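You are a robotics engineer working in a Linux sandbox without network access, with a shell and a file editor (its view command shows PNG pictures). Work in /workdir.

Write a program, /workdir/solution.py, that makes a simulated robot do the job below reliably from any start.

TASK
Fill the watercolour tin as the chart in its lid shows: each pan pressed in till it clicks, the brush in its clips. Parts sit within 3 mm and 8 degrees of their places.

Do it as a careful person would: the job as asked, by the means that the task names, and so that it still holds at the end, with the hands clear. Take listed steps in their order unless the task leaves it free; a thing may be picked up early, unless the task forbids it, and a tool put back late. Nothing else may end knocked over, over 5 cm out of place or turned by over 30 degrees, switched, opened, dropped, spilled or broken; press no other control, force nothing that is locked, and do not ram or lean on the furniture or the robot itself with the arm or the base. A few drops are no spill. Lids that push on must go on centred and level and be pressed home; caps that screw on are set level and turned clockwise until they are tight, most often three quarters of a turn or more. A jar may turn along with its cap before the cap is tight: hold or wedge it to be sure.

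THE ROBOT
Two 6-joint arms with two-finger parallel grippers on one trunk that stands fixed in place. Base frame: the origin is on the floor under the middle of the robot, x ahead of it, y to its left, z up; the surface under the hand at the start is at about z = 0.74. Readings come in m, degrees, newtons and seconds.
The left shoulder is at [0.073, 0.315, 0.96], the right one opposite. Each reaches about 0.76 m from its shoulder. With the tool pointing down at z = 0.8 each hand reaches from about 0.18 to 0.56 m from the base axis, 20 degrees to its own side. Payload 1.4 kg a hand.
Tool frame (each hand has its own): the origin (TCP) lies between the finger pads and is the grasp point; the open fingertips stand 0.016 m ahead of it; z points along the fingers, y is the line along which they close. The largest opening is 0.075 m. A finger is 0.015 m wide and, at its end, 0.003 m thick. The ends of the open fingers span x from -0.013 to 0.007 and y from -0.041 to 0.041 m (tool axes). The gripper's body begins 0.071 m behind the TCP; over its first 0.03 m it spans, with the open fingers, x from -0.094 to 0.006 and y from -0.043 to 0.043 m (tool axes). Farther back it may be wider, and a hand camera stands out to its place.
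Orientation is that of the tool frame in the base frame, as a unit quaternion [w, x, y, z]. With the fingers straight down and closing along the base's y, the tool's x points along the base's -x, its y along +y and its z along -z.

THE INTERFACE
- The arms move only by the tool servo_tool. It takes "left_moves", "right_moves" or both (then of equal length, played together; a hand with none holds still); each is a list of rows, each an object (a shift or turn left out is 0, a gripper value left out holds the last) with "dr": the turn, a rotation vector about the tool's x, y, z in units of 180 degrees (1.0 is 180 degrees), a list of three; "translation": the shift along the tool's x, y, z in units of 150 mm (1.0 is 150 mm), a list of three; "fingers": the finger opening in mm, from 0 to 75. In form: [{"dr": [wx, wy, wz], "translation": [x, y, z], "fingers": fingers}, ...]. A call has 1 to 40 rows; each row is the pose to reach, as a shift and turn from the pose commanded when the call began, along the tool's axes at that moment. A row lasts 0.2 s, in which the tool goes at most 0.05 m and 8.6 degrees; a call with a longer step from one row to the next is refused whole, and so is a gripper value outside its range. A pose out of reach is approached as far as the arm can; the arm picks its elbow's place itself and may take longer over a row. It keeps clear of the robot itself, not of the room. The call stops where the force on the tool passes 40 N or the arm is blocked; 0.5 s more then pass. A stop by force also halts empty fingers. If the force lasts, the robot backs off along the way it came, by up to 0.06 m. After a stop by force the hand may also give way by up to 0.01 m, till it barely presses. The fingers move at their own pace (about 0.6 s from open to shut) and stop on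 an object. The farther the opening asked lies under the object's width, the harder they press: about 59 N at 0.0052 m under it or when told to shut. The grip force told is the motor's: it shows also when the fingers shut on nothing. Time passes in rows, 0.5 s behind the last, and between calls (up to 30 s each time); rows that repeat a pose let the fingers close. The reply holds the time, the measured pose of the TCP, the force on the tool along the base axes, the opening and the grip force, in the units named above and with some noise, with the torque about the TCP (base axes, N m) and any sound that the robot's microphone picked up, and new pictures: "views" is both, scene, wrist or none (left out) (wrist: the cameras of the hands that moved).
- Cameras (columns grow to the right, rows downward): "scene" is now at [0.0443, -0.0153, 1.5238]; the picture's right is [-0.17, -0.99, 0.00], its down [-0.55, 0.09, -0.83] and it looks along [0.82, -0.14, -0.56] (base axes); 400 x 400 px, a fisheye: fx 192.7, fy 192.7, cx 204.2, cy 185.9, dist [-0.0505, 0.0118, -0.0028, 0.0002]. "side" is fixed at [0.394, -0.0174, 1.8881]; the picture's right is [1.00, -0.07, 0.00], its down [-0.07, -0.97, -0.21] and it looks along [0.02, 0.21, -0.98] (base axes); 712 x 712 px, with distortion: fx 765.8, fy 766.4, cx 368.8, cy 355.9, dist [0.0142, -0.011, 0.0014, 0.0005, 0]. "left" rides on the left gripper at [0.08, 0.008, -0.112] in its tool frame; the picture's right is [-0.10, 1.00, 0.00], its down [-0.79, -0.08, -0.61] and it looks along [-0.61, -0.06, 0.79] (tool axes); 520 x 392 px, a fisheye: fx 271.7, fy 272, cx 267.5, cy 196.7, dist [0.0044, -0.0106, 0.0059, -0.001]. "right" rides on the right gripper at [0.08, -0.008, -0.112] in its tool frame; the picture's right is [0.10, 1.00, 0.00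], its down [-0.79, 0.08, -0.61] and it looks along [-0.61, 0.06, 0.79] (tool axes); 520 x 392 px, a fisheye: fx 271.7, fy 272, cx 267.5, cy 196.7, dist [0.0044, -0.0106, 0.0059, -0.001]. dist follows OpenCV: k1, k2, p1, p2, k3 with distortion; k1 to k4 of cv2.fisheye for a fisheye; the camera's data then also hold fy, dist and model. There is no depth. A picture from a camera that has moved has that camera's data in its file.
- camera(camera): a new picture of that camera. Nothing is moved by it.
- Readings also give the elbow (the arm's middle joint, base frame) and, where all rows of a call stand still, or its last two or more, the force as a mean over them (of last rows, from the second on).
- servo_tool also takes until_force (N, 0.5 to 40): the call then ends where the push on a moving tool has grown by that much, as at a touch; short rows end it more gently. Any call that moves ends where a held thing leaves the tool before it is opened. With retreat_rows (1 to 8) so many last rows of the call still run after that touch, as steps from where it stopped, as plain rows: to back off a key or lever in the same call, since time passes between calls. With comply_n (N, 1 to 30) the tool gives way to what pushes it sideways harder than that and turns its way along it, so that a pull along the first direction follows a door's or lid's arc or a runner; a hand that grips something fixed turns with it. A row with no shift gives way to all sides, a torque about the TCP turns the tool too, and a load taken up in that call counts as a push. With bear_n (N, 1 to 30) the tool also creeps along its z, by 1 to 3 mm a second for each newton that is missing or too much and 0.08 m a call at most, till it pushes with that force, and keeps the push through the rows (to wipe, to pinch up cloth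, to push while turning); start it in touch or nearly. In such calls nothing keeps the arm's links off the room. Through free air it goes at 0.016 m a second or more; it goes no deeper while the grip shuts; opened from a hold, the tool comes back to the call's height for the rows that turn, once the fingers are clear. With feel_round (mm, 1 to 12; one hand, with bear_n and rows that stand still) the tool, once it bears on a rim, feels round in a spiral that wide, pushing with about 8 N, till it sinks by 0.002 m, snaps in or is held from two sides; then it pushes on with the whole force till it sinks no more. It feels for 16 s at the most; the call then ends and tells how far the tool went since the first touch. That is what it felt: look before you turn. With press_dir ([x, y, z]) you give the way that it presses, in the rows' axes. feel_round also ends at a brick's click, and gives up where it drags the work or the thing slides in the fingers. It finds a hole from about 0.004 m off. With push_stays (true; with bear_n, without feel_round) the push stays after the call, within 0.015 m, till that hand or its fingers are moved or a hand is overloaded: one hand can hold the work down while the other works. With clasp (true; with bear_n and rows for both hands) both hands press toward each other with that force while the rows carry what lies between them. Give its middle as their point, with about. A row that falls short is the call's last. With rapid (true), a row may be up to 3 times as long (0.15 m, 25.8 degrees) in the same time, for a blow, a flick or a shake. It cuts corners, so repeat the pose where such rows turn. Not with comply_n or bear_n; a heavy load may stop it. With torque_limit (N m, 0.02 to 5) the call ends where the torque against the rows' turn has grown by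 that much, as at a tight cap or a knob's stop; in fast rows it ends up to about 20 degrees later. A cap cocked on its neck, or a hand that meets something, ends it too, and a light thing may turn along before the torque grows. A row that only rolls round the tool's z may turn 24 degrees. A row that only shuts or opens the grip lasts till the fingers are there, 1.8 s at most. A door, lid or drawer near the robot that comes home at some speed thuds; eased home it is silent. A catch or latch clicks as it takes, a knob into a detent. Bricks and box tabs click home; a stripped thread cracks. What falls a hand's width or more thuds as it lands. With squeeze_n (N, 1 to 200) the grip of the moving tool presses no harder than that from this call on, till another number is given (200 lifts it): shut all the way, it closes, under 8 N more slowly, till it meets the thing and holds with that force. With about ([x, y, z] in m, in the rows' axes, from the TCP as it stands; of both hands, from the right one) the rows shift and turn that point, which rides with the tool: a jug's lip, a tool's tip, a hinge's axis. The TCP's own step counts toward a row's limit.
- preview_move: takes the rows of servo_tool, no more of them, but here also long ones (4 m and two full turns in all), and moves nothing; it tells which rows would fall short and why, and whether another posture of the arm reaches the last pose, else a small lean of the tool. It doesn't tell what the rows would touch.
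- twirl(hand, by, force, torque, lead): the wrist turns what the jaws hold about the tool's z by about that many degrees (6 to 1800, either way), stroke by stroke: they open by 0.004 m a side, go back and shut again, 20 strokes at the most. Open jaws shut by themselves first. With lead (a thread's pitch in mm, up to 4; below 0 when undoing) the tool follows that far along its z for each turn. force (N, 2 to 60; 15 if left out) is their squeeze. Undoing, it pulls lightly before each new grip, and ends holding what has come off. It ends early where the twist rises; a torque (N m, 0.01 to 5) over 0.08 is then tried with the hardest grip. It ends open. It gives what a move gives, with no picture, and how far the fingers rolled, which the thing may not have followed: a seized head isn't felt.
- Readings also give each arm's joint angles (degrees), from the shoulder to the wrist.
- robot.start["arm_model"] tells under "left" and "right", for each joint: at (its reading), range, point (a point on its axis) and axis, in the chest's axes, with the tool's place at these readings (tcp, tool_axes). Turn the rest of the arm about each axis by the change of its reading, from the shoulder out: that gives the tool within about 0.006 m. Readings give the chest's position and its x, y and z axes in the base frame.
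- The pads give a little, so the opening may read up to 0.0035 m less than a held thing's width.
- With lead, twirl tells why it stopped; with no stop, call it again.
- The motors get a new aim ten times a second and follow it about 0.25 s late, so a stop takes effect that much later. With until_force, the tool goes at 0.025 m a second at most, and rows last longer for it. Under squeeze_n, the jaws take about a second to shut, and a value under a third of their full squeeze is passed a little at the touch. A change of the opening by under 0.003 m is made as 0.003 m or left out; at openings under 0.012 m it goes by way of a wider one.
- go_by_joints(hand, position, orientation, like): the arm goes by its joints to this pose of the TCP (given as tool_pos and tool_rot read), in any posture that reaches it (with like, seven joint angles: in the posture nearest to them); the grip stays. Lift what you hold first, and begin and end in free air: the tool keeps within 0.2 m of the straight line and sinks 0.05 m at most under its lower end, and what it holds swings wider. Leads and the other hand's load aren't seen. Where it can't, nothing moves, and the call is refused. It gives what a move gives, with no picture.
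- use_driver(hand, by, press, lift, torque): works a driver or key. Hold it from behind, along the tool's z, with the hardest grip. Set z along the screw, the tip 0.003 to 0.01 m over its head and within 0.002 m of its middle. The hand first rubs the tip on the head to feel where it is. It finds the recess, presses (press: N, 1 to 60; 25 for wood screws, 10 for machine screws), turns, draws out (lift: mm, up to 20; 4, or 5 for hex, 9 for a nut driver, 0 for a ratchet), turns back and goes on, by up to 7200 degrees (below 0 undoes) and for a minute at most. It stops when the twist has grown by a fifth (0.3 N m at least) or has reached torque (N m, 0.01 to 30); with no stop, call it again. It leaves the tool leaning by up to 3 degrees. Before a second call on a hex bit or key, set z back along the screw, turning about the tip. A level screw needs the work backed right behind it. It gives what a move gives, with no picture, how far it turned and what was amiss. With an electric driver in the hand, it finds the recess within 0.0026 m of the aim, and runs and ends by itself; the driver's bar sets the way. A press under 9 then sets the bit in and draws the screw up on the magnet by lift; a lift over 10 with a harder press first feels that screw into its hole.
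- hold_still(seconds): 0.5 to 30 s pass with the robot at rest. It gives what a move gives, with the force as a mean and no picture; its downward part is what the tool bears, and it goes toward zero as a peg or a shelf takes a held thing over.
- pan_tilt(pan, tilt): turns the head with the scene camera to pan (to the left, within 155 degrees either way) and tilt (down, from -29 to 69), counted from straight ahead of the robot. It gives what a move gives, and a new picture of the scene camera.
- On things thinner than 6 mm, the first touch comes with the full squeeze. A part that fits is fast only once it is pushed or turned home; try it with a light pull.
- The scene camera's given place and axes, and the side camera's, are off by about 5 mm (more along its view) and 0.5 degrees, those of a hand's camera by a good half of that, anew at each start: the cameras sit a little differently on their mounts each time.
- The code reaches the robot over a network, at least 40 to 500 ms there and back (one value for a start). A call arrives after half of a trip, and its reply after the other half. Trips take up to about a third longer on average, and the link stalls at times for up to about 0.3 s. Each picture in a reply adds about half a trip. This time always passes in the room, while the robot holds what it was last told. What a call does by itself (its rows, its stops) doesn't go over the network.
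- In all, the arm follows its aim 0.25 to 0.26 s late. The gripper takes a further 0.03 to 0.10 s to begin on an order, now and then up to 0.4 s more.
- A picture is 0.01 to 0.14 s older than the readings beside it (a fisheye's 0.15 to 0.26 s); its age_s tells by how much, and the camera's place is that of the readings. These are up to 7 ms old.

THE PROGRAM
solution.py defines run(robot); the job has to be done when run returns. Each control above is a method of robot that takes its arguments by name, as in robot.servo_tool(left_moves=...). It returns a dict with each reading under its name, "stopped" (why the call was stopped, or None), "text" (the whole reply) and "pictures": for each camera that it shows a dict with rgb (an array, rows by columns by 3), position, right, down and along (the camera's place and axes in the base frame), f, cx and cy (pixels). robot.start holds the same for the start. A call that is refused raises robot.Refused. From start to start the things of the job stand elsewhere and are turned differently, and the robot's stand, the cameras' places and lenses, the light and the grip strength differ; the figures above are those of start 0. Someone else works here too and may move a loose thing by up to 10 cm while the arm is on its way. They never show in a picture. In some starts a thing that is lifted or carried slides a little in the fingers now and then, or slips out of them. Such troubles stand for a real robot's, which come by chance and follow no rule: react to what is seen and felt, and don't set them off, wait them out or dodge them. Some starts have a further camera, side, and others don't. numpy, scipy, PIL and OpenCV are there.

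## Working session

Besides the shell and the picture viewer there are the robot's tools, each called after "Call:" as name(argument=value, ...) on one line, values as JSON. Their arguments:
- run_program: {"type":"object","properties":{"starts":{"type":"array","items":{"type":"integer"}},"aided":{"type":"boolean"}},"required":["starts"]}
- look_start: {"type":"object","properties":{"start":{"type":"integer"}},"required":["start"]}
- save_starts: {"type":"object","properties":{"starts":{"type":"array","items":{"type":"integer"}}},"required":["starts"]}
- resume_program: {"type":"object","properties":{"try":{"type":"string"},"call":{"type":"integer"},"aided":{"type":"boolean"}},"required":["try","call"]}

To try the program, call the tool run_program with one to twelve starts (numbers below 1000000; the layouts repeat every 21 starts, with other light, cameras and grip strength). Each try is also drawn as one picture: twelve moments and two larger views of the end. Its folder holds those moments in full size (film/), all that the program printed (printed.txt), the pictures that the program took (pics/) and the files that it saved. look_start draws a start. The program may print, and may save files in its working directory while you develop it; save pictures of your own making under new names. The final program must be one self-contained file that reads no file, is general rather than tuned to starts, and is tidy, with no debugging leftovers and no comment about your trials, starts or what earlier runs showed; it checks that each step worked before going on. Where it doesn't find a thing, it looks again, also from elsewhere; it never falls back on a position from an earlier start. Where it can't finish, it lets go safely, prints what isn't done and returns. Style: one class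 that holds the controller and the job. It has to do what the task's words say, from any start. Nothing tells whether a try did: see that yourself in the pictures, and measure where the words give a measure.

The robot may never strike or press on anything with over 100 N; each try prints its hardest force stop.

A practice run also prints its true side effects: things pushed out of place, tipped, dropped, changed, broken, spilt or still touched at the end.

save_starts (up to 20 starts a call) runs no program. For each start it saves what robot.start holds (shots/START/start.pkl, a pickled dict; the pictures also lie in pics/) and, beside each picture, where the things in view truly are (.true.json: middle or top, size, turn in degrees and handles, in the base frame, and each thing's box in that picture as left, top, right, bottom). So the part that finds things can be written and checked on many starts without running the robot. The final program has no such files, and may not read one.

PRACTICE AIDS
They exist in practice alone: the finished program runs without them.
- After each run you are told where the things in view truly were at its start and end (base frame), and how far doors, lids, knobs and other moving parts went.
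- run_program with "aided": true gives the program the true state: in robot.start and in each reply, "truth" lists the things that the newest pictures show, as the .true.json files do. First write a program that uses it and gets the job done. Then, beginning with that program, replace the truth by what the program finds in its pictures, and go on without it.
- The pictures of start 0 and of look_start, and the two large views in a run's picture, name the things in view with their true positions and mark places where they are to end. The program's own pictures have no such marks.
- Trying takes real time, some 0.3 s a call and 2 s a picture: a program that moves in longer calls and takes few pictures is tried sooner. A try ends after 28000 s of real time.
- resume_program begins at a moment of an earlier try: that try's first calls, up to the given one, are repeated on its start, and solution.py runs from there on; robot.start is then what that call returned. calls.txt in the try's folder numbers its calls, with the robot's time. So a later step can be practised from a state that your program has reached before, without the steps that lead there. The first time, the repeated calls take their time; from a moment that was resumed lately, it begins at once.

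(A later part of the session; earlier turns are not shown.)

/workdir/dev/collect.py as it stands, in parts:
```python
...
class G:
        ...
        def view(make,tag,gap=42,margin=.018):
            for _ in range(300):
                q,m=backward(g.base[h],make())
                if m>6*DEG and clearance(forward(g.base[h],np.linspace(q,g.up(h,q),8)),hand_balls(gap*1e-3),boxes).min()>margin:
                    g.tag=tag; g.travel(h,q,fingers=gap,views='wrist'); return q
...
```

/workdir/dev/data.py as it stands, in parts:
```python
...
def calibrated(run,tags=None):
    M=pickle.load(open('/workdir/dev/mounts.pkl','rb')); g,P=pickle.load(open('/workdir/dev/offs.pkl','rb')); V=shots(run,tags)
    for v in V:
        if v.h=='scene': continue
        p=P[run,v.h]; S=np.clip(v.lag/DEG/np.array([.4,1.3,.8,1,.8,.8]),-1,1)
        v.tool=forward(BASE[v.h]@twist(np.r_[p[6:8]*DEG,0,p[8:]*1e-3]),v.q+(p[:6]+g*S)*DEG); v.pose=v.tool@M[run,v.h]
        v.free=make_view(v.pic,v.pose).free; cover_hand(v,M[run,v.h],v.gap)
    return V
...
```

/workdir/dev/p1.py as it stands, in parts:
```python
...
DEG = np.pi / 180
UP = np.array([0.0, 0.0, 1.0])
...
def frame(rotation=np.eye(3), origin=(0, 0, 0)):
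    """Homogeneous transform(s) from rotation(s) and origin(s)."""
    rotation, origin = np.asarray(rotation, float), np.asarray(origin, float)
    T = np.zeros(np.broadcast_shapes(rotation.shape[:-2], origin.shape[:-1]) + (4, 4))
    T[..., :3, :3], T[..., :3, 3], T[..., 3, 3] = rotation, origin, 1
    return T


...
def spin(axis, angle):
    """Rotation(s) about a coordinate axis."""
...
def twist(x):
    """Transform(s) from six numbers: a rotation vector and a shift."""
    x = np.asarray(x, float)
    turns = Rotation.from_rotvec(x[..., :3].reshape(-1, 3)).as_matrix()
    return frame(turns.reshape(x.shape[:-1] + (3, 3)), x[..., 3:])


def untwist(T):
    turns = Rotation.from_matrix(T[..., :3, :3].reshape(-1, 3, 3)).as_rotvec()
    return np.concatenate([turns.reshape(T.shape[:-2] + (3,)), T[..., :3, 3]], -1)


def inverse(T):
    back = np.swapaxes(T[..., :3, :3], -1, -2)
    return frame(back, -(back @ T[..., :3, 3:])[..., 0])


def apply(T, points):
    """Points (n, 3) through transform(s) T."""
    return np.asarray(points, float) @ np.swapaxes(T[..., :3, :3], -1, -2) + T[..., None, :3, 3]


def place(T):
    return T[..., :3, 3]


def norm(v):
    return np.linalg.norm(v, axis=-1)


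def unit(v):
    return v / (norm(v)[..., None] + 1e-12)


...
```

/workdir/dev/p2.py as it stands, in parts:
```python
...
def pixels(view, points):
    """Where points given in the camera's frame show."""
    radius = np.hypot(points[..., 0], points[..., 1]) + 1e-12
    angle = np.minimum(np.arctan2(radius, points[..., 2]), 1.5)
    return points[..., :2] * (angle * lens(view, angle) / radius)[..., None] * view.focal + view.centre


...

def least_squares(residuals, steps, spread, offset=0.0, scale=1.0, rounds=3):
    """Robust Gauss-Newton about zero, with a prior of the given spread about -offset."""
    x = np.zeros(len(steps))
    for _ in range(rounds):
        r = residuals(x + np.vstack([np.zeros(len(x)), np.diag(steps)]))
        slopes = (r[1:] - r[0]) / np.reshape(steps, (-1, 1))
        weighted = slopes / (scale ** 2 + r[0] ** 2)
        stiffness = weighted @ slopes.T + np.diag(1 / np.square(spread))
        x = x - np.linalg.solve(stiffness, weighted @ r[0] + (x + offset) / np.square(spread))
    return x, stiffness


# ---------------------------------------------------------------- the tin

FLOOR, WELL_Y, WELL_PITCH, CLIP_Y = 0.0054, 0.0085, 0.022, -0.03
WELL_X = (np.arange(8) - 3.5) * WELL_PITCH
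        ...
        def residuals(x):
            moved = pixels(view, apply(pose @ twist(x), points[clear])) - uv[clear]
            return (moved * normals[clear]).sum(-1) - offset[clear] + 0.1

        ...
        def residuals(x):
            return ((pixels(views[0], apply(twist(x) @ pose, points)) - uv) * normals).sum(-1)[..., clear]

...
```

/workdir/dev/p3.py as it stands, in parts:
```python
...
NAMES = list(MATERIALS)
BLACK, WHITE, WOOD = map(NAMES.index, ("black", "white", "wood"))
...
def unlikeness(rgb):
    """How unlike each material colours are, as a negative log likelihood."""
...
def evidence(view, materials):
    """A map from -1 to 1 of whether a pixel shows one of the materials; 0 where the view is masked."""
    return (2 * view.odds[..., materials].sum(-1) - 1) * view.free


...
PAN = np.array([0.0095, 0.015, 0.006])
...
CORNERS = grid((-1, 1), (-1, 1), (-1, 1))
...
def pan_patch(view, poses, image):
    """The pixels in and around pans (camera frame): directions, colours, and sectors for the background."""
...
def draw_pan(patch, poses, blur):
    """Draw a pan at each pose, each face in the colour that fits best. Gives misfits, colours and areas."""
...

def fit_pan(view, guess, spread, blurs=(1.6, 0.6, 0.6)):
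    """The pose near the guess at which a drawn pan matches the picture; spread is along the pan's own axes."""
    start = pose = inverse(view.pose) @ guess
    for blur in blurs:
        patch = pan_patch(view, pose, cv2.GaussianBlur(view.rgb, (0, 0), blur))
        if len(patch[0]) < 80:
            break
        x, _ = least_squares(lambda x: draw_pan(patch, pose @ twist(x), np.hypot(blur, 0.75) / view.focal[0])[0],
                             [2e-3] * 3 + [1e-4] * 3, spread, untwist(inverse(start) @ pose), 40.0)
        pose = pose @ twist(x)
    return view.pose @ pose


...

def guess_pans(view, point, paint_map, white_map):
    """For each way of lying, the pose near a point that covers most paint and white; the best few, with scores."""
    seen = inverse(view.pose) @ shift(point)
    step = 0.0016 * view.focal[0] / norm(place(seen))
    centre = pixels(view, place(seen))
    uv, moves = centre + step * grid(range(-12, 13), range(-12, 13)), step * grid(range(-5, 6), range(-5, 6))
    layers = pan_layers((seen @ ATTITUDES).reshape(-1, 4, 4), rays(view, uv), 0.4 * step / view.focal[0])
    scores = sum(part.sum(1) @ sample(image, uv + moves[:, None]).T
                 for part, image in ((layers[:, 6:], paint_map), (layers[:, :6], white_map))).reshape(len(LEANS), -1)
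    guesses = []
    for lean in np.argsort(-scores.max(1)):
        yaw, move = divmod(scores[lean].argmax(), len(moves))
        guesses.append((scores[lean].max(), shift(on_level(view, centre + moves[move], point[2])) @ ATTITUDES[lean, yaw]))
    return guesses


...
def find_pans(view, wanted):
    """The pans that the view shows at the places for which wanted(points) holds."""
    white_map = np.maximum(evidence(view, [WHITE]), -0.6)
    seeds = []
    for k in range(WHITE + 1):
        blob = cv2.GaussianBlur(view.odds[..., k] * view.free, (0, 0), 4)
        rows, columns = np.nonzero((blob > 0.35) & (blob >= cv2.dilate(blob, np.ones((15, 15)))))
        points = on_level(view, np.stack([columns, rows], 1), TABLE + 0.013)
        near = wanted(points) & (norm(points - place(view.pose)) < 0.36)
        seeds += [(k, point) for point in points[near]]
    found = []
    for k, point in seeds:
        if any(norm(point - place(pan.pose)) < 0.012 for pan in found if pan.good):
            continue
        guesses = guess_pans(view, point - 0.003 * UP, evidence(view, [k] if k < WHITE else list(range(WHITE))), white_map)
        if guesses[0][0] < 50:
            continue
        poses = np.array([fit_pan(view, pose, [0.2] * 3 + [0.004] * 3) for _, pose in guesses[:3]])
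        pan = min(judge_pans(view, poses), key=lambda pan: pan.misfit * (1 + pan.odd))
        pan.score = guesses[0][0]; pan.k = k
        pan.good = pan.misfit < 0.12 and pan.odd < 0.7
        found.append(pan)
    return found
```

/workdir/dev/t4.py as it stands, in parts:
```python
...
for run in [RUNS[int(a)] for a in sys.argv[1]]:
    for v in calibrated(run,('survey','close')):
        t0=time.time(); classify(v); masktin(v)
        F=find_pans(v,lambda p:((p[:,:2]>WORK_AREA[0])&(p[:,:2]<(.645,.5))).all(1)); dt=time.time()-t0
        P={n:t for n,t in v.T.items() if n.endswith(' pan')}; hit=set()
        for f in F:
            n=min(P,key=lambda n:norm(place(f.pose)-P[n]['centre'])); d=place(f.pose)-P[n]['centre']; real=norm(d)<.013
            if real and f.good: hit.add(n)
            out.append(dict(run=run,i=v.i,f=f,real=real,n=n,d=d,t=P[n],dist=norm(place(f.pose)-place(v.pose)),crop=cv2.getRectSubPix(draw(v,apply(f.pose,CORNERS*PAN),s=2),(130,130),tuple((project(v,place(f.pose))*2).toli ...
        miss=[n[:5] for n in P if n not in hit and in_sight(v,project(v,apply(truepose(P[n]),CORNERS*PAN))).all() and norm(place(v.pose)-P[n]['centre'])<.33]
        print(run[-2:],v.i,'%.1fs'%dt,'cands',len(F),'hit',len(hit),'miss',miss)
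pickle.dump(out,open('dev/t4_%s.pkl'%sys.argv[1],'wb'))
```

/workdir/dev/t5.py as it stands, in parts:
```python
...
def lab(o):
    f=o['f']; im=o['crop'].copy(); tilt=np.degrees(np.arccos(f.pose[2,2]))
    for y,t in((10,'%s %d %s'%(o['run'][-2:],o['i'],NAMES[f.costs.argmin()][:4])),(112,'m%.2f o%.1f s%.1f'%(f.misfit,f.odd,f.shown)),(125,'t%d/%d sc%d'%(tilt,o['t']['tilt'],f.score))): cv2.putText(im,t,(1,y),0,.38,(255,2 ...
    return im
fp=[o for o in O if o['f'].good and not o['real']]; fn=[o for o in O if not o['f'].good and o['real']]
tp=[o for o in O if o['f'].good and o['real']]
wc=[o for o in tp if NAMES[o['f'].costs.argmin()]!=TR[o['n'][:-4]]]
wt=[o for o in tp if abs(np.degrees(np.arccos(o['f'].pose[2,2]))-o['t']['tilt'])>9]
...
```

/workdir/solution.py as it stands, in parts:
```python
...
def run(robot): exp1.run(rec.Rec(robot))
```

View /workdir/dev/m1.png

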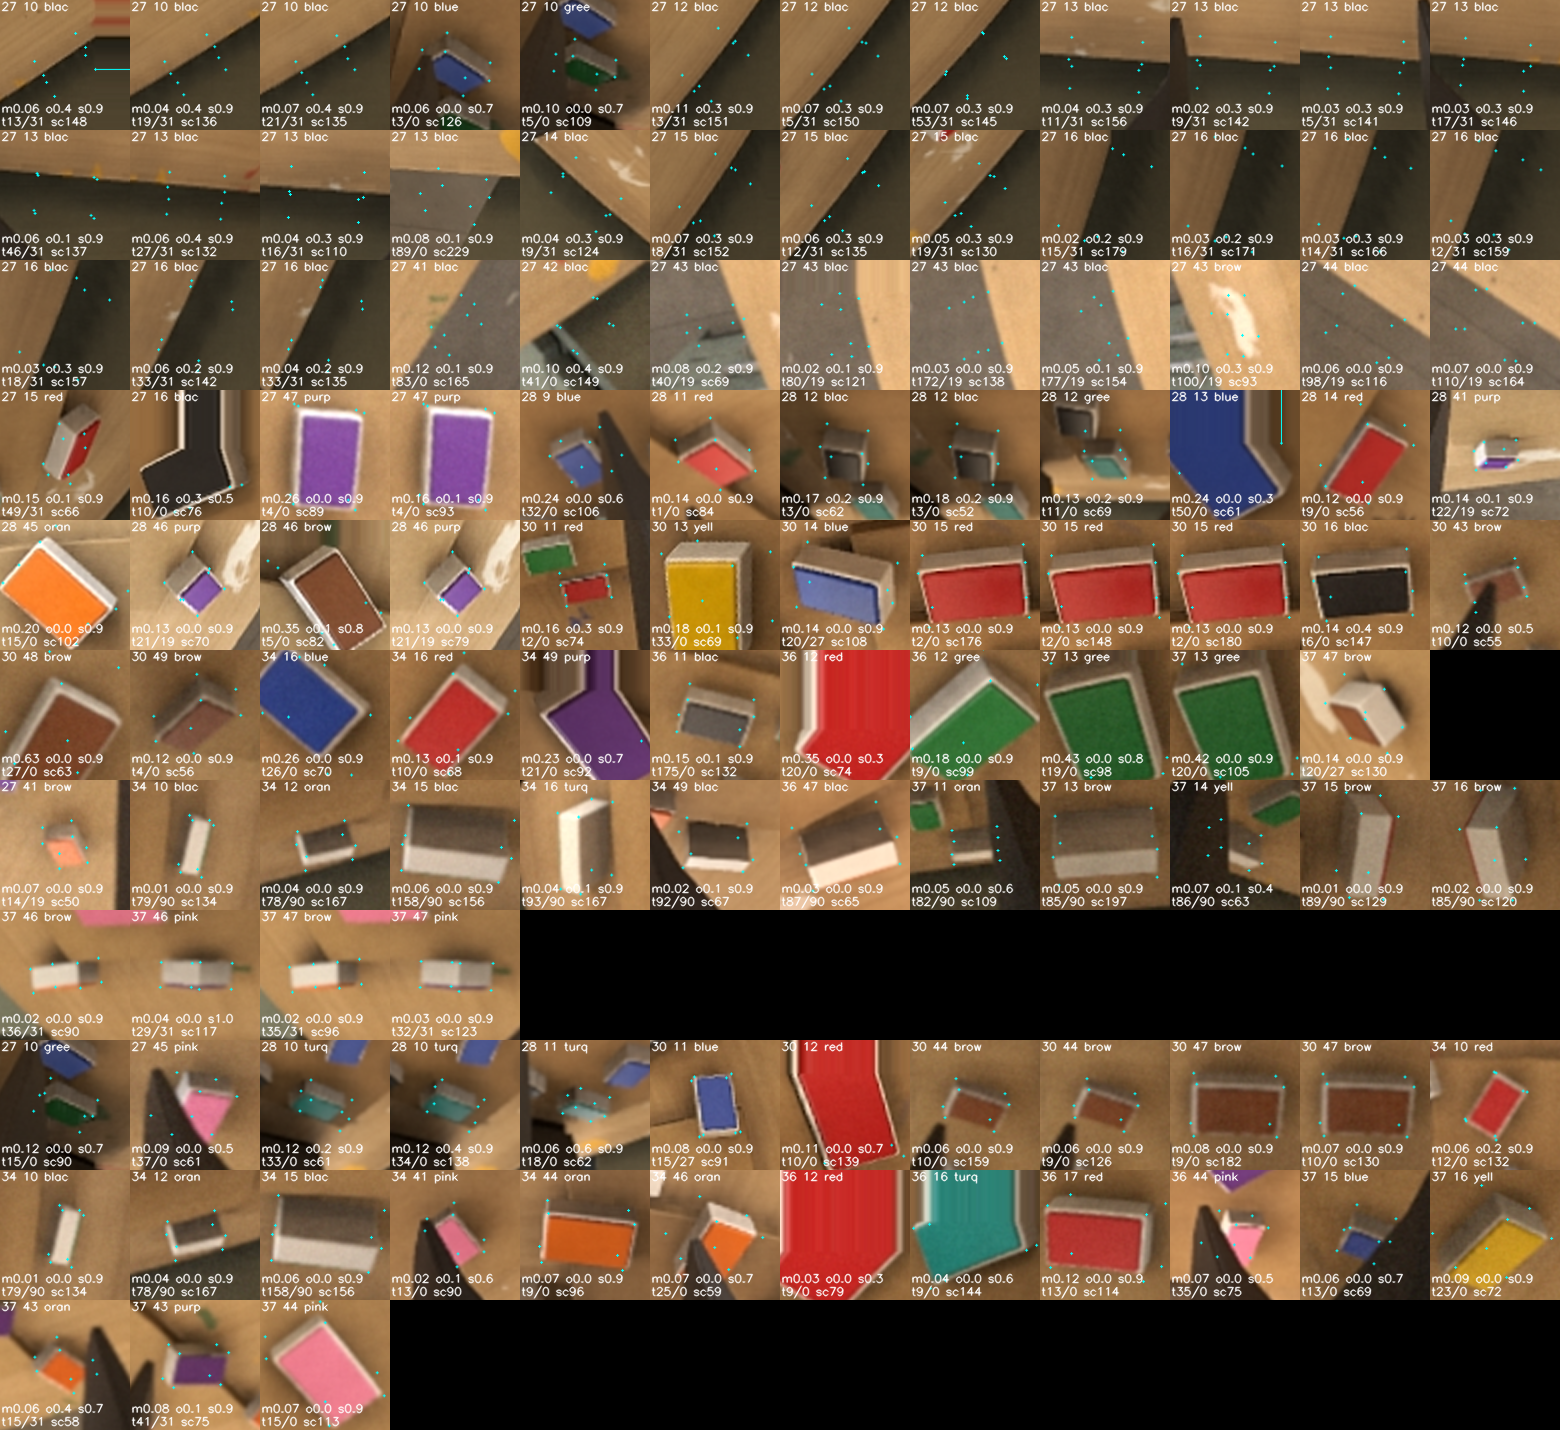

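```bash
cd /workdir; python3 - <<'EOF'
s=open('dev/p2.py').read()
a=s.index("def least_squares"); b=s.index("# ---------------------------------------------------------------- the tin")
s=s[:a]+'''def least_squares(residuals, steps, spread, offset=0.0, scale=1.0, rounds=3):
    """Robust Gauss-Newton about zero, with a prior of the given spread about -offset."""
    x = np.zeros(len(steps))
    for _ in range(rounds):
        r = residuals(x + np.vstack([np.zeros(len(x)), np.diag(steps)]))
        slopes = (r[1:] - r[0]) / np.reshape(steps, (-1, 1))
        weighted = slopes / (scale ** 2 + r[0] ** 2)
        stiffness = weighted @ slopes.T + np.diag(1 / np.square(spread))
        tries = x - np.outer([0.5, 1, 2, 4], np.linalg.solve(stiffness, weighted @ r[0] + (x + offset) / np.square(spread)))
        costs = np.log1p((residuals(tries) / scale) ** 2).sum(1) + norm((tries + offset) / spread) ** 2
        x = tries[costs.argmin()]
    return x, stiffness


'''+s[b:]
open('dev/p2.py','w').write(s)
s=open('dev/p3.py').read()
a=s.index("def fit_pan"); b=s.index("def guess_pans")
s=s[:a]+'''def fit_pan(view, guess, spread, blurs=(1.6, 0.6)):
    """The pose near the guess at which a drawn pan matches the picture; spread is along the pan's own axes."""
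    start = pose = inverse(view.pose) @ guess
    for blur in blurs:
        patch = pan_patch(view, pose, cv2.GaussianBlur(view.rgb, (0, 0), blur))
        if len(patch[0]) < 80:
            break
        x, _ = least_squares(lambda x: draw_pan(patch, pose @ twist(x), np.hypot(blur, 0.75) / view.focal[0])[0],
                             [2e-3] * 3 + [1e-4] * 3, spread, untwist(inverse(start) @ pose), 40.0)
        pose = pose @ twist(x)
    return view.pose @ pose


def judge_pans(view, poses):
    """Describe a pan at each pose: how badly it fits the picture, how much of it shows and what its colour is."""
    seen = inverse(view.pose) @ poses
    patch = pan_patch(view, seen, cv2.GaussianBlur(view.rgb, (0, 0), 0.6))
    misfits, colours, areas = draw_pan(patch, seen, 0.95 / view.focal[0])
    plain = np.sum((patch[1] - patch[1].mean(0)) ** 2) + 1 if len(patch[1]) else 1
    pans = []
    for pose, local, misfit, colour, area in zip(poses, seen, misfits, colours, areas + 1e-6):
        outline = cv2.convexHull(pixels(view, apply(local, CORNERS * PAN)).astype(np.float32))
        paint = unlikeness(area[6:8] @ colour[6:8] / area[6:8].sum())
        others = unlikeness(colour)
        painted = np.clip(others[:6, WHITE] - others[:6, :WHITE].min(1), 0, 6) @ area[:6]
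        bare = np.clip(paint[:WHITE].min() - paint[WHITE:].min(), 0, 6) * area[6:8].sum()
        pans.append(SimpleNamespace(
            pose=pose, eye=place(view.pose), shown=area[:8].sum() / cv2.contourArea(outline) / 0.9,
            misfit=np.sum(misfit ** 2) / plain * (1 + (painted + bare) / area[:8].sum()),
            wood=(others[8:, WOOD] < others[8:].min(1) + 1.5) @ area[8:] / area[8:].sum(), paint=area[6:8].sum(),
            colour=np.minimum(paint[:WHITE] - paint[:WHITE].min(), 8) * np.clip(area[6:8].sum() / 200 - 0.2, 0, 1)))
    return pans


def resting(pose):
    """The pose turned so that the axis nearest to the vertical is vertical; that axis, and the angle turned."""
    axis = np.abs(pose[2, :3]).argmax()
    up = pose[:3, axis] * np.sign(pose[2, axis])
    angle = np.arccos(min(up[2], 1))
    turn = Rotation.from_rotvec(unit(np.cross(up, UP)) * angle).as_matrix()
    return frame(turn @ pose[:3, :3], place(pose)), axis, angle


def refine_pan(view, guesses):
    """The best fit from any of the guesses; lying flat, unless tilted fits clearly better."""
    fits = np.array([fit_pan(view, guess, [0.2] * 3 + [0.004] * 3) for guess in guesses])
    best = min(judge_pans(view, fits), key=lambda pan: pan.misfit).pose
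    flat, axis, angle = resting(best)
    flat = fit_pan(view, flat, np.r_[np.where(np.arange(3) == axis, 0.2, 1e-5), [0.004] * 3])
    tilted, level = judge_pans(view, np.array([fit_pan(view, best, [0.2] * 3 + [0.004] * 3, [0.6]), flat]))
    tilted.flat, level.flat = False, True
    return tilted if resting(tilted.pose)[2] > 10 * DEG and tilted.misfit < 0.85 * level.misfit else level


def is_pan(pan):
    return pan.shown > 0.6 and pan.wood > 0.6 and pan.misfit < (0.17 if pan.paint > 100 else 0.08)


'''+s[b:]
a=s.index("    found = []\n    for k, point in seeds")
s=s[:a]+'''    found = []
    for k, point in seeds:
        if any(norm(point - place(pan.pose)) < 0.014 for pan in found if pan.good):
            continue
        guesses = guess_pans(view, point - 0.005 * UP, evidence(view, [k] if k < WHITE else list(range(WHITE))), white_map)
        if guesses[0][0] < 45 or any(norm(place(guesses[0][1]) - place(pan.pose)) < 0.008 for pan in found if pan.good):
            continue
        pan = refine_pan(view, [pose for _, pose in guesses[:3]])
        pan.score = guesses[0][0]; pan.k = k
        pan.good = is_pan(pan)
        found.append(pan)
    return found
'''
s=s.replace("TABLE + 0.013)","TABLE + 0.015)")
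open('dev/p3.py','w').write(s)
s=open('dev/t5.py').read()
s=s.replace("f.costs","f.colour").replace("].costs","].colour").replace("'m%.2f o%.1f s%.1f'%(f.misfit,f.odd,f.shown)","'m%.2f w%.1f s%.1f'%(f.misfit,f.wood,f.shown)").replace("].odd","].wood").replace("if NAMES[o","if o['f'].colour.max()>1 and NAMES[o").replace("and o['real']]\ntp","and o['real'] and o['f'].shown>.6]\ntp")
open('dev/t5.py','w').write(s)
EOF
(python3 dev/t4.py 012 > /tmp/a.txt & python3 dev/t4.py 345 > /tmp/b.txt; wait); cat /tmp/a.txt /tmp/b.txt | awk '{t+=$3; h+=$7; if ($9!="[]") print} END {print t,NR,h}'; python3 dev/t5.py
```

```text
28 9 2.0s cands 7 hit 4 miss ['gambo']
28 12 2.4s cands 8 hit 3 miss ['lampb']
28 41 2.7s cands 5 hit 2 miss ['mauve']
28 46 2.8s cands 7 hit 2 miss ['mauve']
30 10 2.6s cands 11 hit 5 miss ['lampb']
30 14 1.9s cands 7 hit 4 miss ['crims']
30 49 1.8s cands 9 hit 3 miss ['mauve']
36 11 2.5s cands 13 hit 5 miss ['lampb']
36 14 1.9s cands 6 hit 2 miss ['crims']
36 45 2.7s cands 14 hit 2 miss ['cadmi']
36 46 3.1s cands 8 hit 3 miss ['cadmi']
36 48 3.3s cands 11 hit 3 miss ['cadmi']
36 49 2.3s cands 8 hit 3 miss ['cadmi']
37 46 2.6s cands 11 hit 2 miss ['mauve', 'umber']
227.6 98 322
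355 fp 14 fn 20 wrong colour 6 wrong tilt 12 tn 405
tp misfit [0.05 0.09 0.13] odd [1. 1. 1.] d sd [2.69 2.49 3.13] [ 0.26  0.5  -0.97]/workdir/dev/t5.py:12: RuntimeWarning: invalid value encountered in arccos
  wt=[o for o in tp if abs(np.degrees(np.arccos(o['f'].pose[2,2]))-o['t']['tilt'])>9]
/workdir/dev/t5.py:6: RuntimeWarning: invalid value encountered in arccos
  f=o['f']; im=o['crop'].copy(); tilt=np.degrees(np.arccos(f.pose[2,2]))
Traceback (most recent call last):
  File "/workdir/dev/t5.py", line 17, in <module>
    ims+=[lab(o) for o in S[:36]]
          ~~~^^^
  File "/workdir/dev/t5.py", line 7, in lab
    for y,t in((10,'%s %d %s'%(o['run'][-2:],o['i'],NAMES[f.colour.argmin()][:4])),(112,'m%.2f w%.1f s%.1f'%(f.misfit,f.wood,f.shown)),(125,'t%d/%d sc%d'%(tilt,o['t']['tilt'],f.score))): cv2.putText(im,t,(1,y),0,.38,(255,255,255),1,cv2.LINE_AA)
                                                                                                                                            ~~~~~~~~~~~~~^~~~~~~~~~~~~~~~~~~~~~~~~~~~~~
ValueError: cannot convert float NaN to integer
```

View /workdir/dev/m1.png

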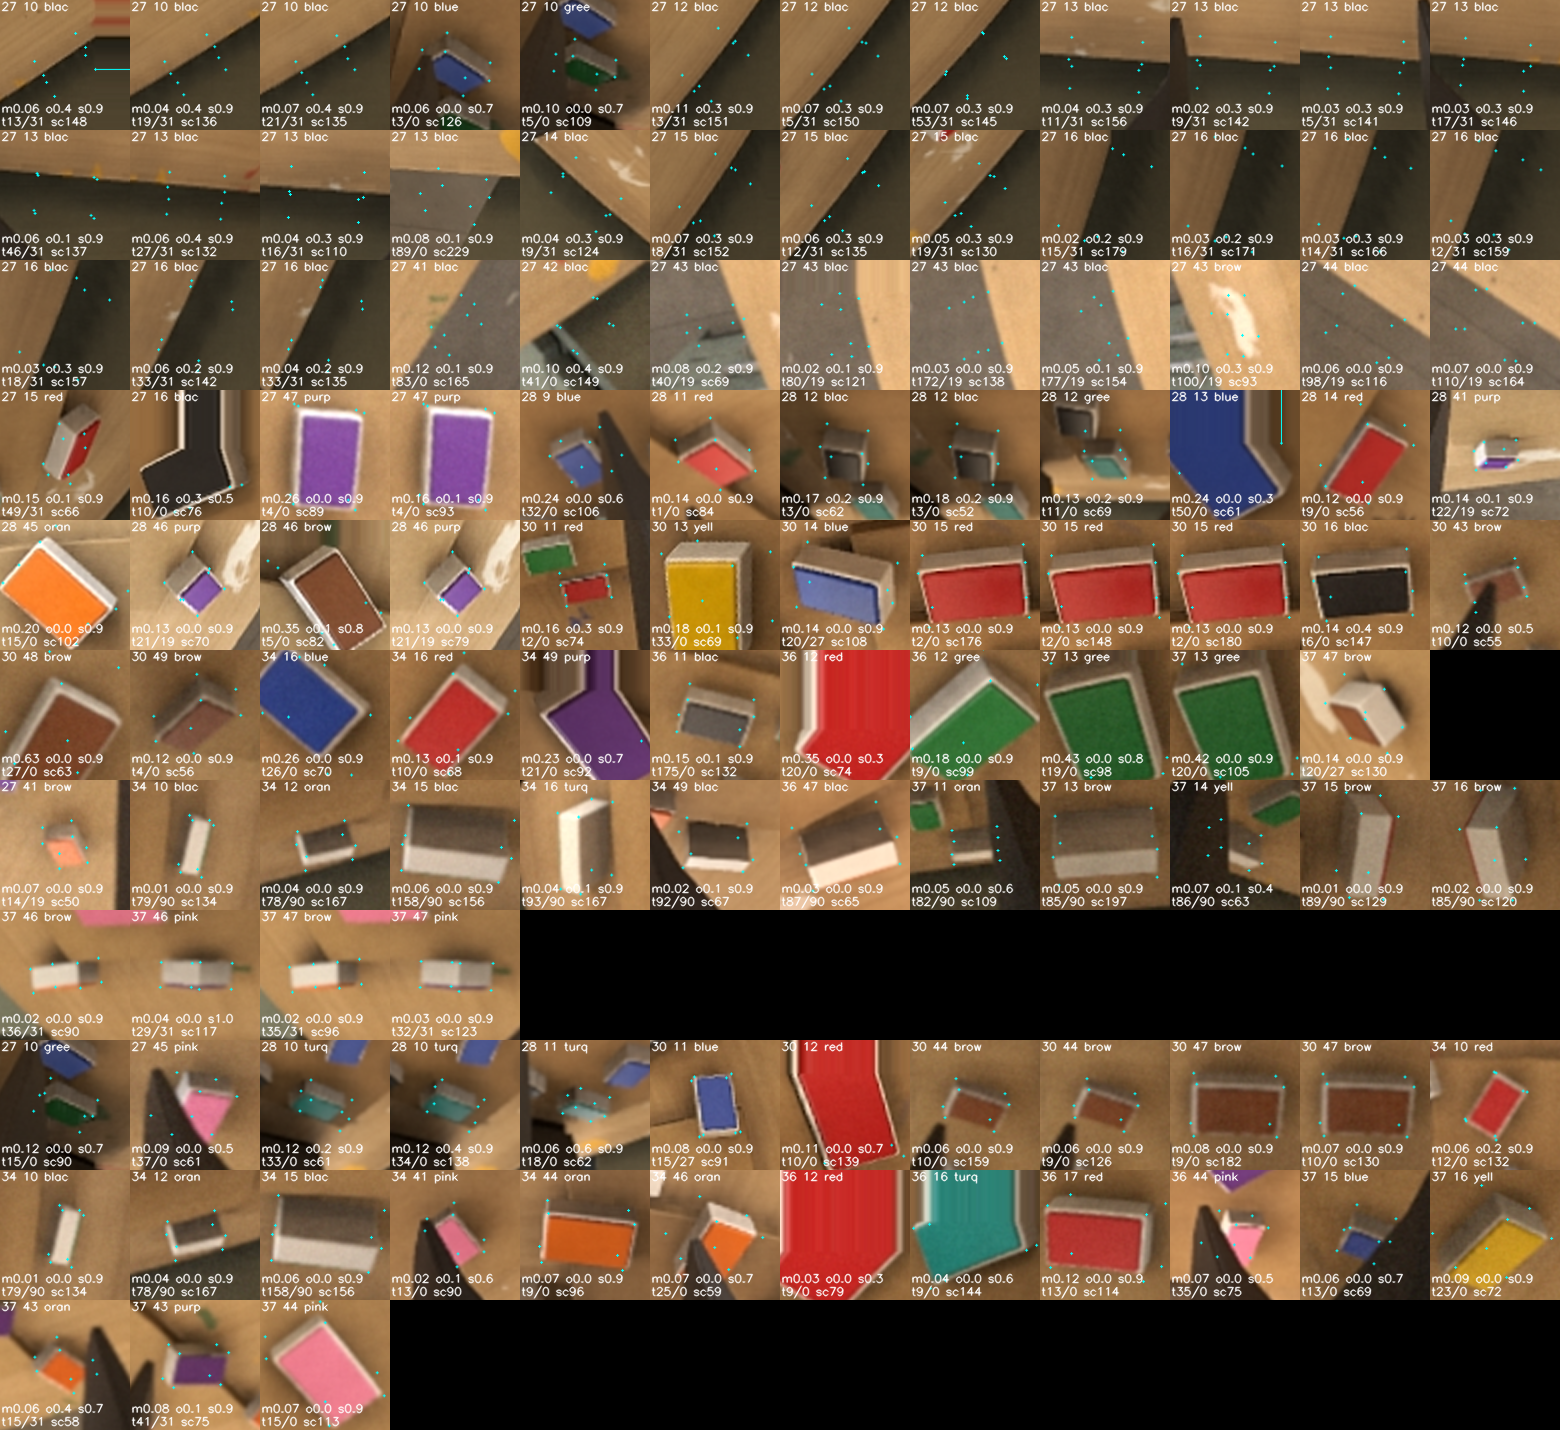

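```bash
cd /workdir; sed -i "s/np.arccos(f.pose\[2,2\])/np.arccos(np.clip(f.pose[2,2],-1,1))/; s/np.arccos(o\['f'\].pose\[2,2\])/np.arccos(np.clip(o['f'].pose[2,2],-1,1))/" dev/t5.py; python3 dev/t5.py
```

```text
355 fp 14 fn 20 wrong colour 6 wrong tilt 12 tn 405
tp misfit [0.05 0.09 0.13] odd [1. 1. 1.] d sd [2.69 2.49 3.13] [ 0.26  0.5  -0.97]
```

View /workdir/dev/m1.png

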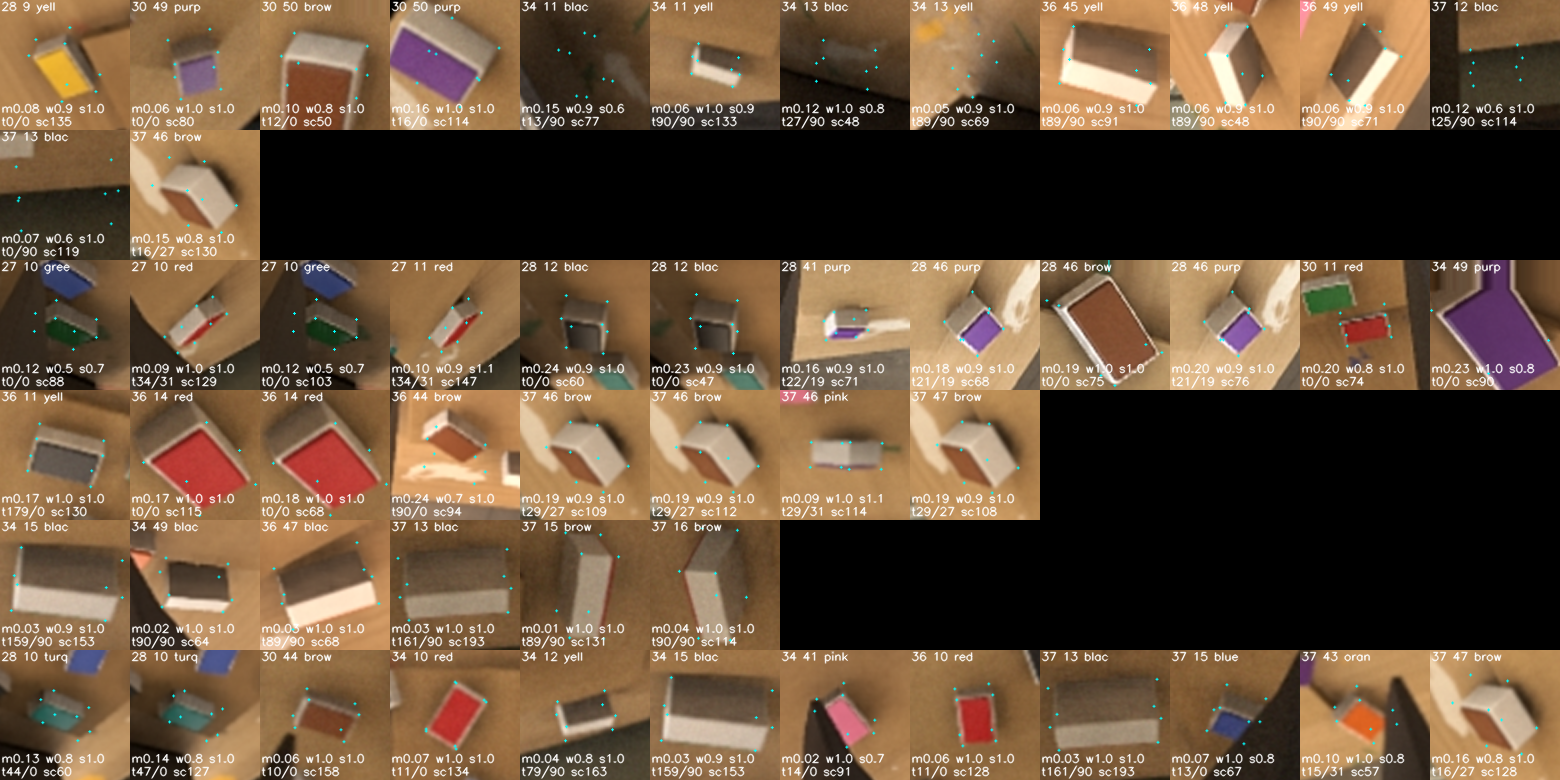

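```bash
cd /workdir; python3 - <<'EOF'
s=open('dev/p3.py').read()
a=s.index("def judge_pans"); b=s.index("def guess_pans")
s=s[:a]+'''def judge_pans(view, poses):
    """Sightings of a pan at each pose: how badly it fits, how much of it shows and what its colour is."""
    seen = inverse(view.pose) @ poses
    patch = pan_patch(view, seen, cv2.GaussianBlur(view.rgb, (0, 0), 0.6))
    misfits, colours, areas = draw_pan(patch, seen, 0.95 / view.focal[0])
    plain = np.sum((patch[1] - patch[1].mean(0)) ** 2) + 1 if len(patch[1]) else 1
    sightings = []
    for pose, local, misfit, colour, area in zip(poses, seen, misfits, colours, areas + 1e-6):
        outline = cv2.convexHull(pixels(view, apply(local, CORNERS * PAN)).astype(np.float32))
        paint = area[6:8] @ colour[6:8] / area[6:8].sum()
        as_paint, as_other = unlikeness(paint), unlikeness(colour)
        if as_paint.argmin() in (BLACK, WHITE):
            rimmed = colour[5].sum() > 1.4 * paint.sum()
            as_paint[BLACK] = as_paint.min() + (0 if rimmed else 4)
        stray = np.clip(as_other[:6, [BLACK, WHITE]].min(1) - as_other[:6, :WHITE].min(1), 0, 4) @ area[:6]
        bare = np.clip(as_paint[:WHITE].min() - as_paint.min(), 0, 4)
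        _, axis, angle = resting(pose)
        unusual = (angle > DEG) + (axis == 1) + 2 * (pose[2, 2] < -0.5)
        misfit = np.sum(misfit ** 2) / plain * (1 + (stray + bare * area[6:8].sum()) / area[:8].sum())
        sightings.append(SimpleNamespace(
            view=view, pose=pose, misfit=misfit, cost=np.log(misfit + 0.003) + 0.17 * unusual, paint=area[6:8].sum(),
            shown=area[:8].sum() / cv2.contourArea(outline) / 0.9,
            wood=(as_other[8:, WOOD] < as_other[8:].min(1) + 1.5) @ area[8:] / area[8:].sum(),
            colour=np.minimum(as_paint[:WHITE] - as_paint[:WHITE].min(), 8)
            * np.clip(area[7] / 150 - 0.3, 0, 1) * (1 - bare / 4)))
    return sightings


def resting(pose):
    """The pose turned so that the axis nearest to the vertical is vertical; that axis, and the angle turned."""
    axis = np.abs(pose[2, :3]).argmax()
    up = pose[:3, axis] * np.sign(pose[2, axis])
    angle = np.arccos(min(up[2], 1))
    turn = Rotation.from_rotvec(unit(np.cross(up, UP)) * angle).as_matrix()
    return frame(turn @ pose[:3, :3], place(pose)), axis, angle


def refit_pan(view, pose, turn=0.2):
    """Fit a pan from a pose; one that lies flat stays so."""
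    _, axis, angle = resting(pose)
    return fit_pan(view, pose, np.r_[np.where((np.arange(3) == axis) | (angle > DEG), turn, 1e-5), [0.004] * 3])


def best_pan(view, guesses):
    """The best sighting from any of the guesses."""
    fits = [fit_pan(view, guess, [0.2] * 3 + [0.004] * 3) for guess in guesses]
    best = min(judge_pans(view, np.array(fits)), key=lambda sighting: sighting.misfit).pose
    starts = [resting(best)[0]] + [resting(fit)[0] for fit in fits if abs(fit[2, 0]) > 0.9][:1]
    starts += [start @ spin(1, np.pi) for start in starts if abs(start[2, 0]) > 0.9][-1:]
    fits = [refit_pan(view, start) for start in starts + [best]]
    fits = [fit for fit in fits if not DEG < resting(fit)[2] < 12 * DEG]
    return min(judge_pans(view, np.array(fits)), key=lambda sighting: sighting.cost)


def is_pan(sighting):
    return sighting.shown > 0.6 and sighting.wood > 0.65 and sighting.misfit < 0.08 + min(sighting.paint / 1200, 0.13)


def turn_between(a, b):
    """The angle between two attitudes of a pan, which looks the same turned end for end."""
    return norm(untwist(inverse(a) @ b @ spin(2, [0, np.pi]))[:, :3]).min()


def fuse(sightings):
    """The attitude that suits the latest sightings best, at the point nearest to all their lines of sight."""
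    sightings = sightings[-4:]
    attitudes = []
    for sighting in sorted(sightings, key=lambda s: norm(place(s.pose) - place(s.view.pose)) / s.shown ** 2):
        if all(turn_between(sighting.pose, other) > 9 * DEG for other in attitudes):
            attitudes.append(sighting.pose)
    options = [[s if turn_between(s.pose, attitude) < 9 * DEG else
                judge_pans(s.view, refit_pan(s.view, frame(attitude[:3, :3], place(s.pose)), 0.02)[None])[0]
                for s in sightings] for attitude in attitudes]
    best = np.argmin([sum(s.cost for s in option) for option in options])
    weights, points = [], [place(s.pose) for s in options[best]]
    for s, point in zip(sightings, points):
        line = point - place(s.view.pose)
        weights.append(np.linalg.inv(np.eye(3) * (0.008 * norm(line)) ** 2 + np.outer(line, line) * 0.022 ** 2))
    point = np.linalg.solve(sum(weights), sum(w @ p for w, p in zip(weights, points)))
    return frame(attitudes[best][:3, :3], point), options[best]


'''+s[b:]
s=s.replace("pan = refine_pan(view, [pose","pan = best_pan(view, [pose")
open('dev/p3.py','w').write(s)
s=open('dev/t4.py').read()
s=s.replace("    for v in calibrated(run,('survey','close')):","    K=[]\n    for v in calibrated(run,('survey','close')):")
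s=s.replace("        miss=[","""        for f in F:
            if not f.good: continue
            ray=unit(place(f.pose)-place(v.pose)); k=[k for k in K if norm(np.cross(place(k['pose'])-place(f.pose),ray))<.011 and norm(place(k['pose'])-place(f.pose))<.025]
            if not k: k=[dict(S=[],A=[])]; K+=k
            k=k[0]; k['S'].append(f); k['A'].append(f); k['pose'],S=fuse(k['S']); k['col']=sum(s.colour for s in S); k['P']=P
        miss=[""")
s=s.replace("pickle.dump(out,","""    for k in K:
        P=k['P']; n=min(P,key=lambda n:norm(place(k['pose'])-P[n]['centre'])); o=np.sort(k['col'])
        print('K',run[-2:],n[:5],len(k['S']),NAMES[k['col'].argmin()][:5],'%.0f'%o[1],np.round((place(k['pose'])-P[n]['centre'])*1e3,1),'tilt %.0f/%d'%(np.degrees(np.arccos(np.clip(k['pose'][2,2],-1,1))),P[n]['tilt']))
for o in out: o['f'].view=None
pickle.dump(out,""")
open('dev/t4.py','w').write(s)
EOF
(python3 dev/t4.py 012 > /tmp/a.txt & python3 dev/t4.py 345 > /tmp/b.txt; wait); cat /tmp/a.txt /tmp/b.txt | grep -v ^K | awk '{t+=$3; h+=$7} END {print t,NR,h}'; cat /tmp/a.txt /tmp/b.txt | grep ^K | cut -c3- | paste - - | column -t -s$'\t'; python3 dev/t5.py
```

```text
235.5 98 332
369 fp 15 fn 4 wrong colour 8 wrong tilt 7 tn 403
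tp misfit [0.05 0.09 0.16] odd [1. 1. 1.] d sd [2.67 2.47 3.12] [ 0.2   0.48 -0.92]bash: column: command not found
```

```bash
cd /workdir; cat /tmp/a.txt /tmp/b.txt | grep ^K | cut -c3- | paste - -
```

```text
27 gambo 9 yello 32 [1.  0.7 0.1] tilt 0/0	27 lampb 6 black 24 [ 1.3  0.4 -0.8] tilt 0/0
27 turqu 4 turqu 29 [ 2.6 -0.6 -0.6] tilt 1/0	27 cobal 5 blue 31 [ 0.6 -1.1 -2.1] tilt 0/0
27 crims 7 red 17 [ 2.4 -1.1 -0.3] tilt 31/31	27 virid 3 green 22 [ 1.5 -0.6 -0.2] tilt 0/0
27 mauve 10 purpl 32 [-0.2  2.8 -3.8] tilt 0/0	27 umber 9 brown 24 [-1.4  1.4 -0.6] tilt 0/0
27 rose  8 pink 27 [-1.4  0.8 -0.4] tilt 0/0	27 cadmi 3 orang 10 [-1.7 -0.8 -0.6] tilt 19/19
28 gambo 1 yello 7 [ 6.6 12.5 13.5] tilt 0/0	28 crims 10 red 32 [-2.9  2.1 -2.8] tilt 1/0
28 cobal 4 blue 26 [-1.9  1.6 -1.3] tilt 0/0	28 virid 4 green 28 [-1.3  1.1 -2.6] tilt 0/0
28 lampb 3 black 19 [-1.4  1.  -2.1] tilt 0/0	28 gambo 10 yello 32 [-1.1 -1.2  1. ] tilt 0/0
28 turqu 5 turqu 10 [ 0.4  0.7 -3.3] tilt 1/0	28 umber 9 brown 27 [ 0.8  0.2 -1.3] tilt 0/0
28 rose  6 pink 27 [ 1.7  0.1 -0.5] tilt 0/0	28 cadmi 4 orang 18 [ 1.9 -1.7 -0.3] tilt 0/0
28 mauve 4 purpl 31 [ 4.   0.  -1.6] tilt 20/19	30 gambo 8 yello 29 [ 2.9 -1.9  1.2] tilt 0/0
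30 cobal 6 blue 31 [ 1.9 -0.5  0.1] tilt 29/27	30 virid 8 green 30 [3.  0.1 2.4] tilt 0/0
30 lampb 5 black 26 [ 3.1 -0.1  0.9] tilt 0/0	30 crims 5 red 32 [ 1.9 -0.9  3.4] tilt 0/0
30 turqu 6 turqu 24 [ 2.7 -1.1  1.7] tilt 1/0	30 turqu 1 yello 5 [ 92.7 -70.   -2.2] tilt 72/0
30 cadmi 10 orang 10 [ 0.  -1.  -0.3] tilt 0/0	30 mauve 9 purpl 27 [-0.3 -0.1  0.1] tilt 0/0
30 umber 9 brown 22 [-0.7 -0.   0.4] tilt 0/0	30 rose  8 pink 27 [-0.4 -0.4  0.6] tilt 0/0
30 mauve 1 black 4 [39.2 25.2  0.4] tilt 90/0	30 rose  1 brown 4 [  2.3 -24.5 -58.8] tilt 12/0
34 gambo 5 yello 18 [-1.4  2.5 -1.1] tilt 90/90	34 cobal 7 blue 32 [-0.   1.5 -4.1] tilt 0/0
34 lampb 9 black 26 [ 0.   2.3 -4.3] tilt 17/18	34 crims 4 red 32 [ 0.3  1.9 -3.9] tilt 0/0
34 virid 5 yello 0 [ 3.1  2.2 -5.7] tilt 90/90	34 gambo 1 black 1 [  25.7 -119.7    4.8] tilt 0/90
34 gambo 1 yello 0 [ -13.5 -137.6   -4. ] tilt 79/90	34 turqu 3 turqu 24 [ 3.2 -0.4 -6.5] tilt 0/0
34 cadmi 7 orang 23 [ 1.  -0.3  1.7] tilt 0/0	34 mauve 9 purpl 32 [ 0.3 -1.   0.2] tilt 0/0
34 rose  9 pink 26 [0.3 0.  0.4] tilt 0/0	34 umber 6 brown 8 [ 0.2 -0.3  3.4] tilt 90/90
36 crims 8 red 32 [-1.1  0.9  1.7] tilt 0/0	36 cobal 8 blue 27 [-0.9 -0.5  1.3] tilt 0/0
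36 lampb 3 black 18 [-1.5  2.1  0.4] tilt 0/0	36 turqu 7 turqu 29 [-0.9  1.1  1.1] tilt 0/0
36 gambo 4 yello 32 [0.1 2.1 1. ] tilt 0/0	36 virid 5 green 32 [-0.6  2.1  0.7] tilt 1/0
36 umber 9 brown 23 [ 0.2  0.1 -0.3] tilt 0/0	36 rose  7 pink 25 [ 0.8 -2.  -1.6] tilt 0/0
36 mauve 6 purpl 31 [ 0.8 -1.1 -1.9] tilt 0/0	36 cadmi 6 black 7 [-1.6 -1.3 -0.8] tilt 90/90
36 umber 1 yello 0 [42.8 -2.4 -2.8] tilt 71/0	37 gambo 8 yello 32 [-2.   1.7  0.1] tilt 0/0
37 cobal 6 blue 28 [-0.8  2.3 -1.3] tilt 1/0	37 virid 7 green 32 [-1.7  1.1 -0.5] tilt 0/0
37 lampb 4 black 23 [-2.8  1.9 -0.7] tilt 0/0	37 crims 1 black 4 [-20.5   5.1   8.3] tilt 90/90
37 turqu 2 turqu 16 [-0.  -1.1 -2.6] tilt 0/0	37 crims 3 yello 0 [-1.1  1.2 -1.1] tilt 90/90
37 mauve 7 purpl 11 [ 0.4 -1.1  1.2] tilt 32/31	37 rose  6 pink 27 [ 0.2 -1.3  0.8] tilt 0/0
37 cadmi 4 orang 7 [-0.6 -0.8  0.5] tilt 37/31	37 cadmi 1 orang 5 [-0.3 -2.1 -0.9] tilt 33/31
37 umber 4 brown 16 [-1.7 -0.6  2.7] tilt 29/27	
```

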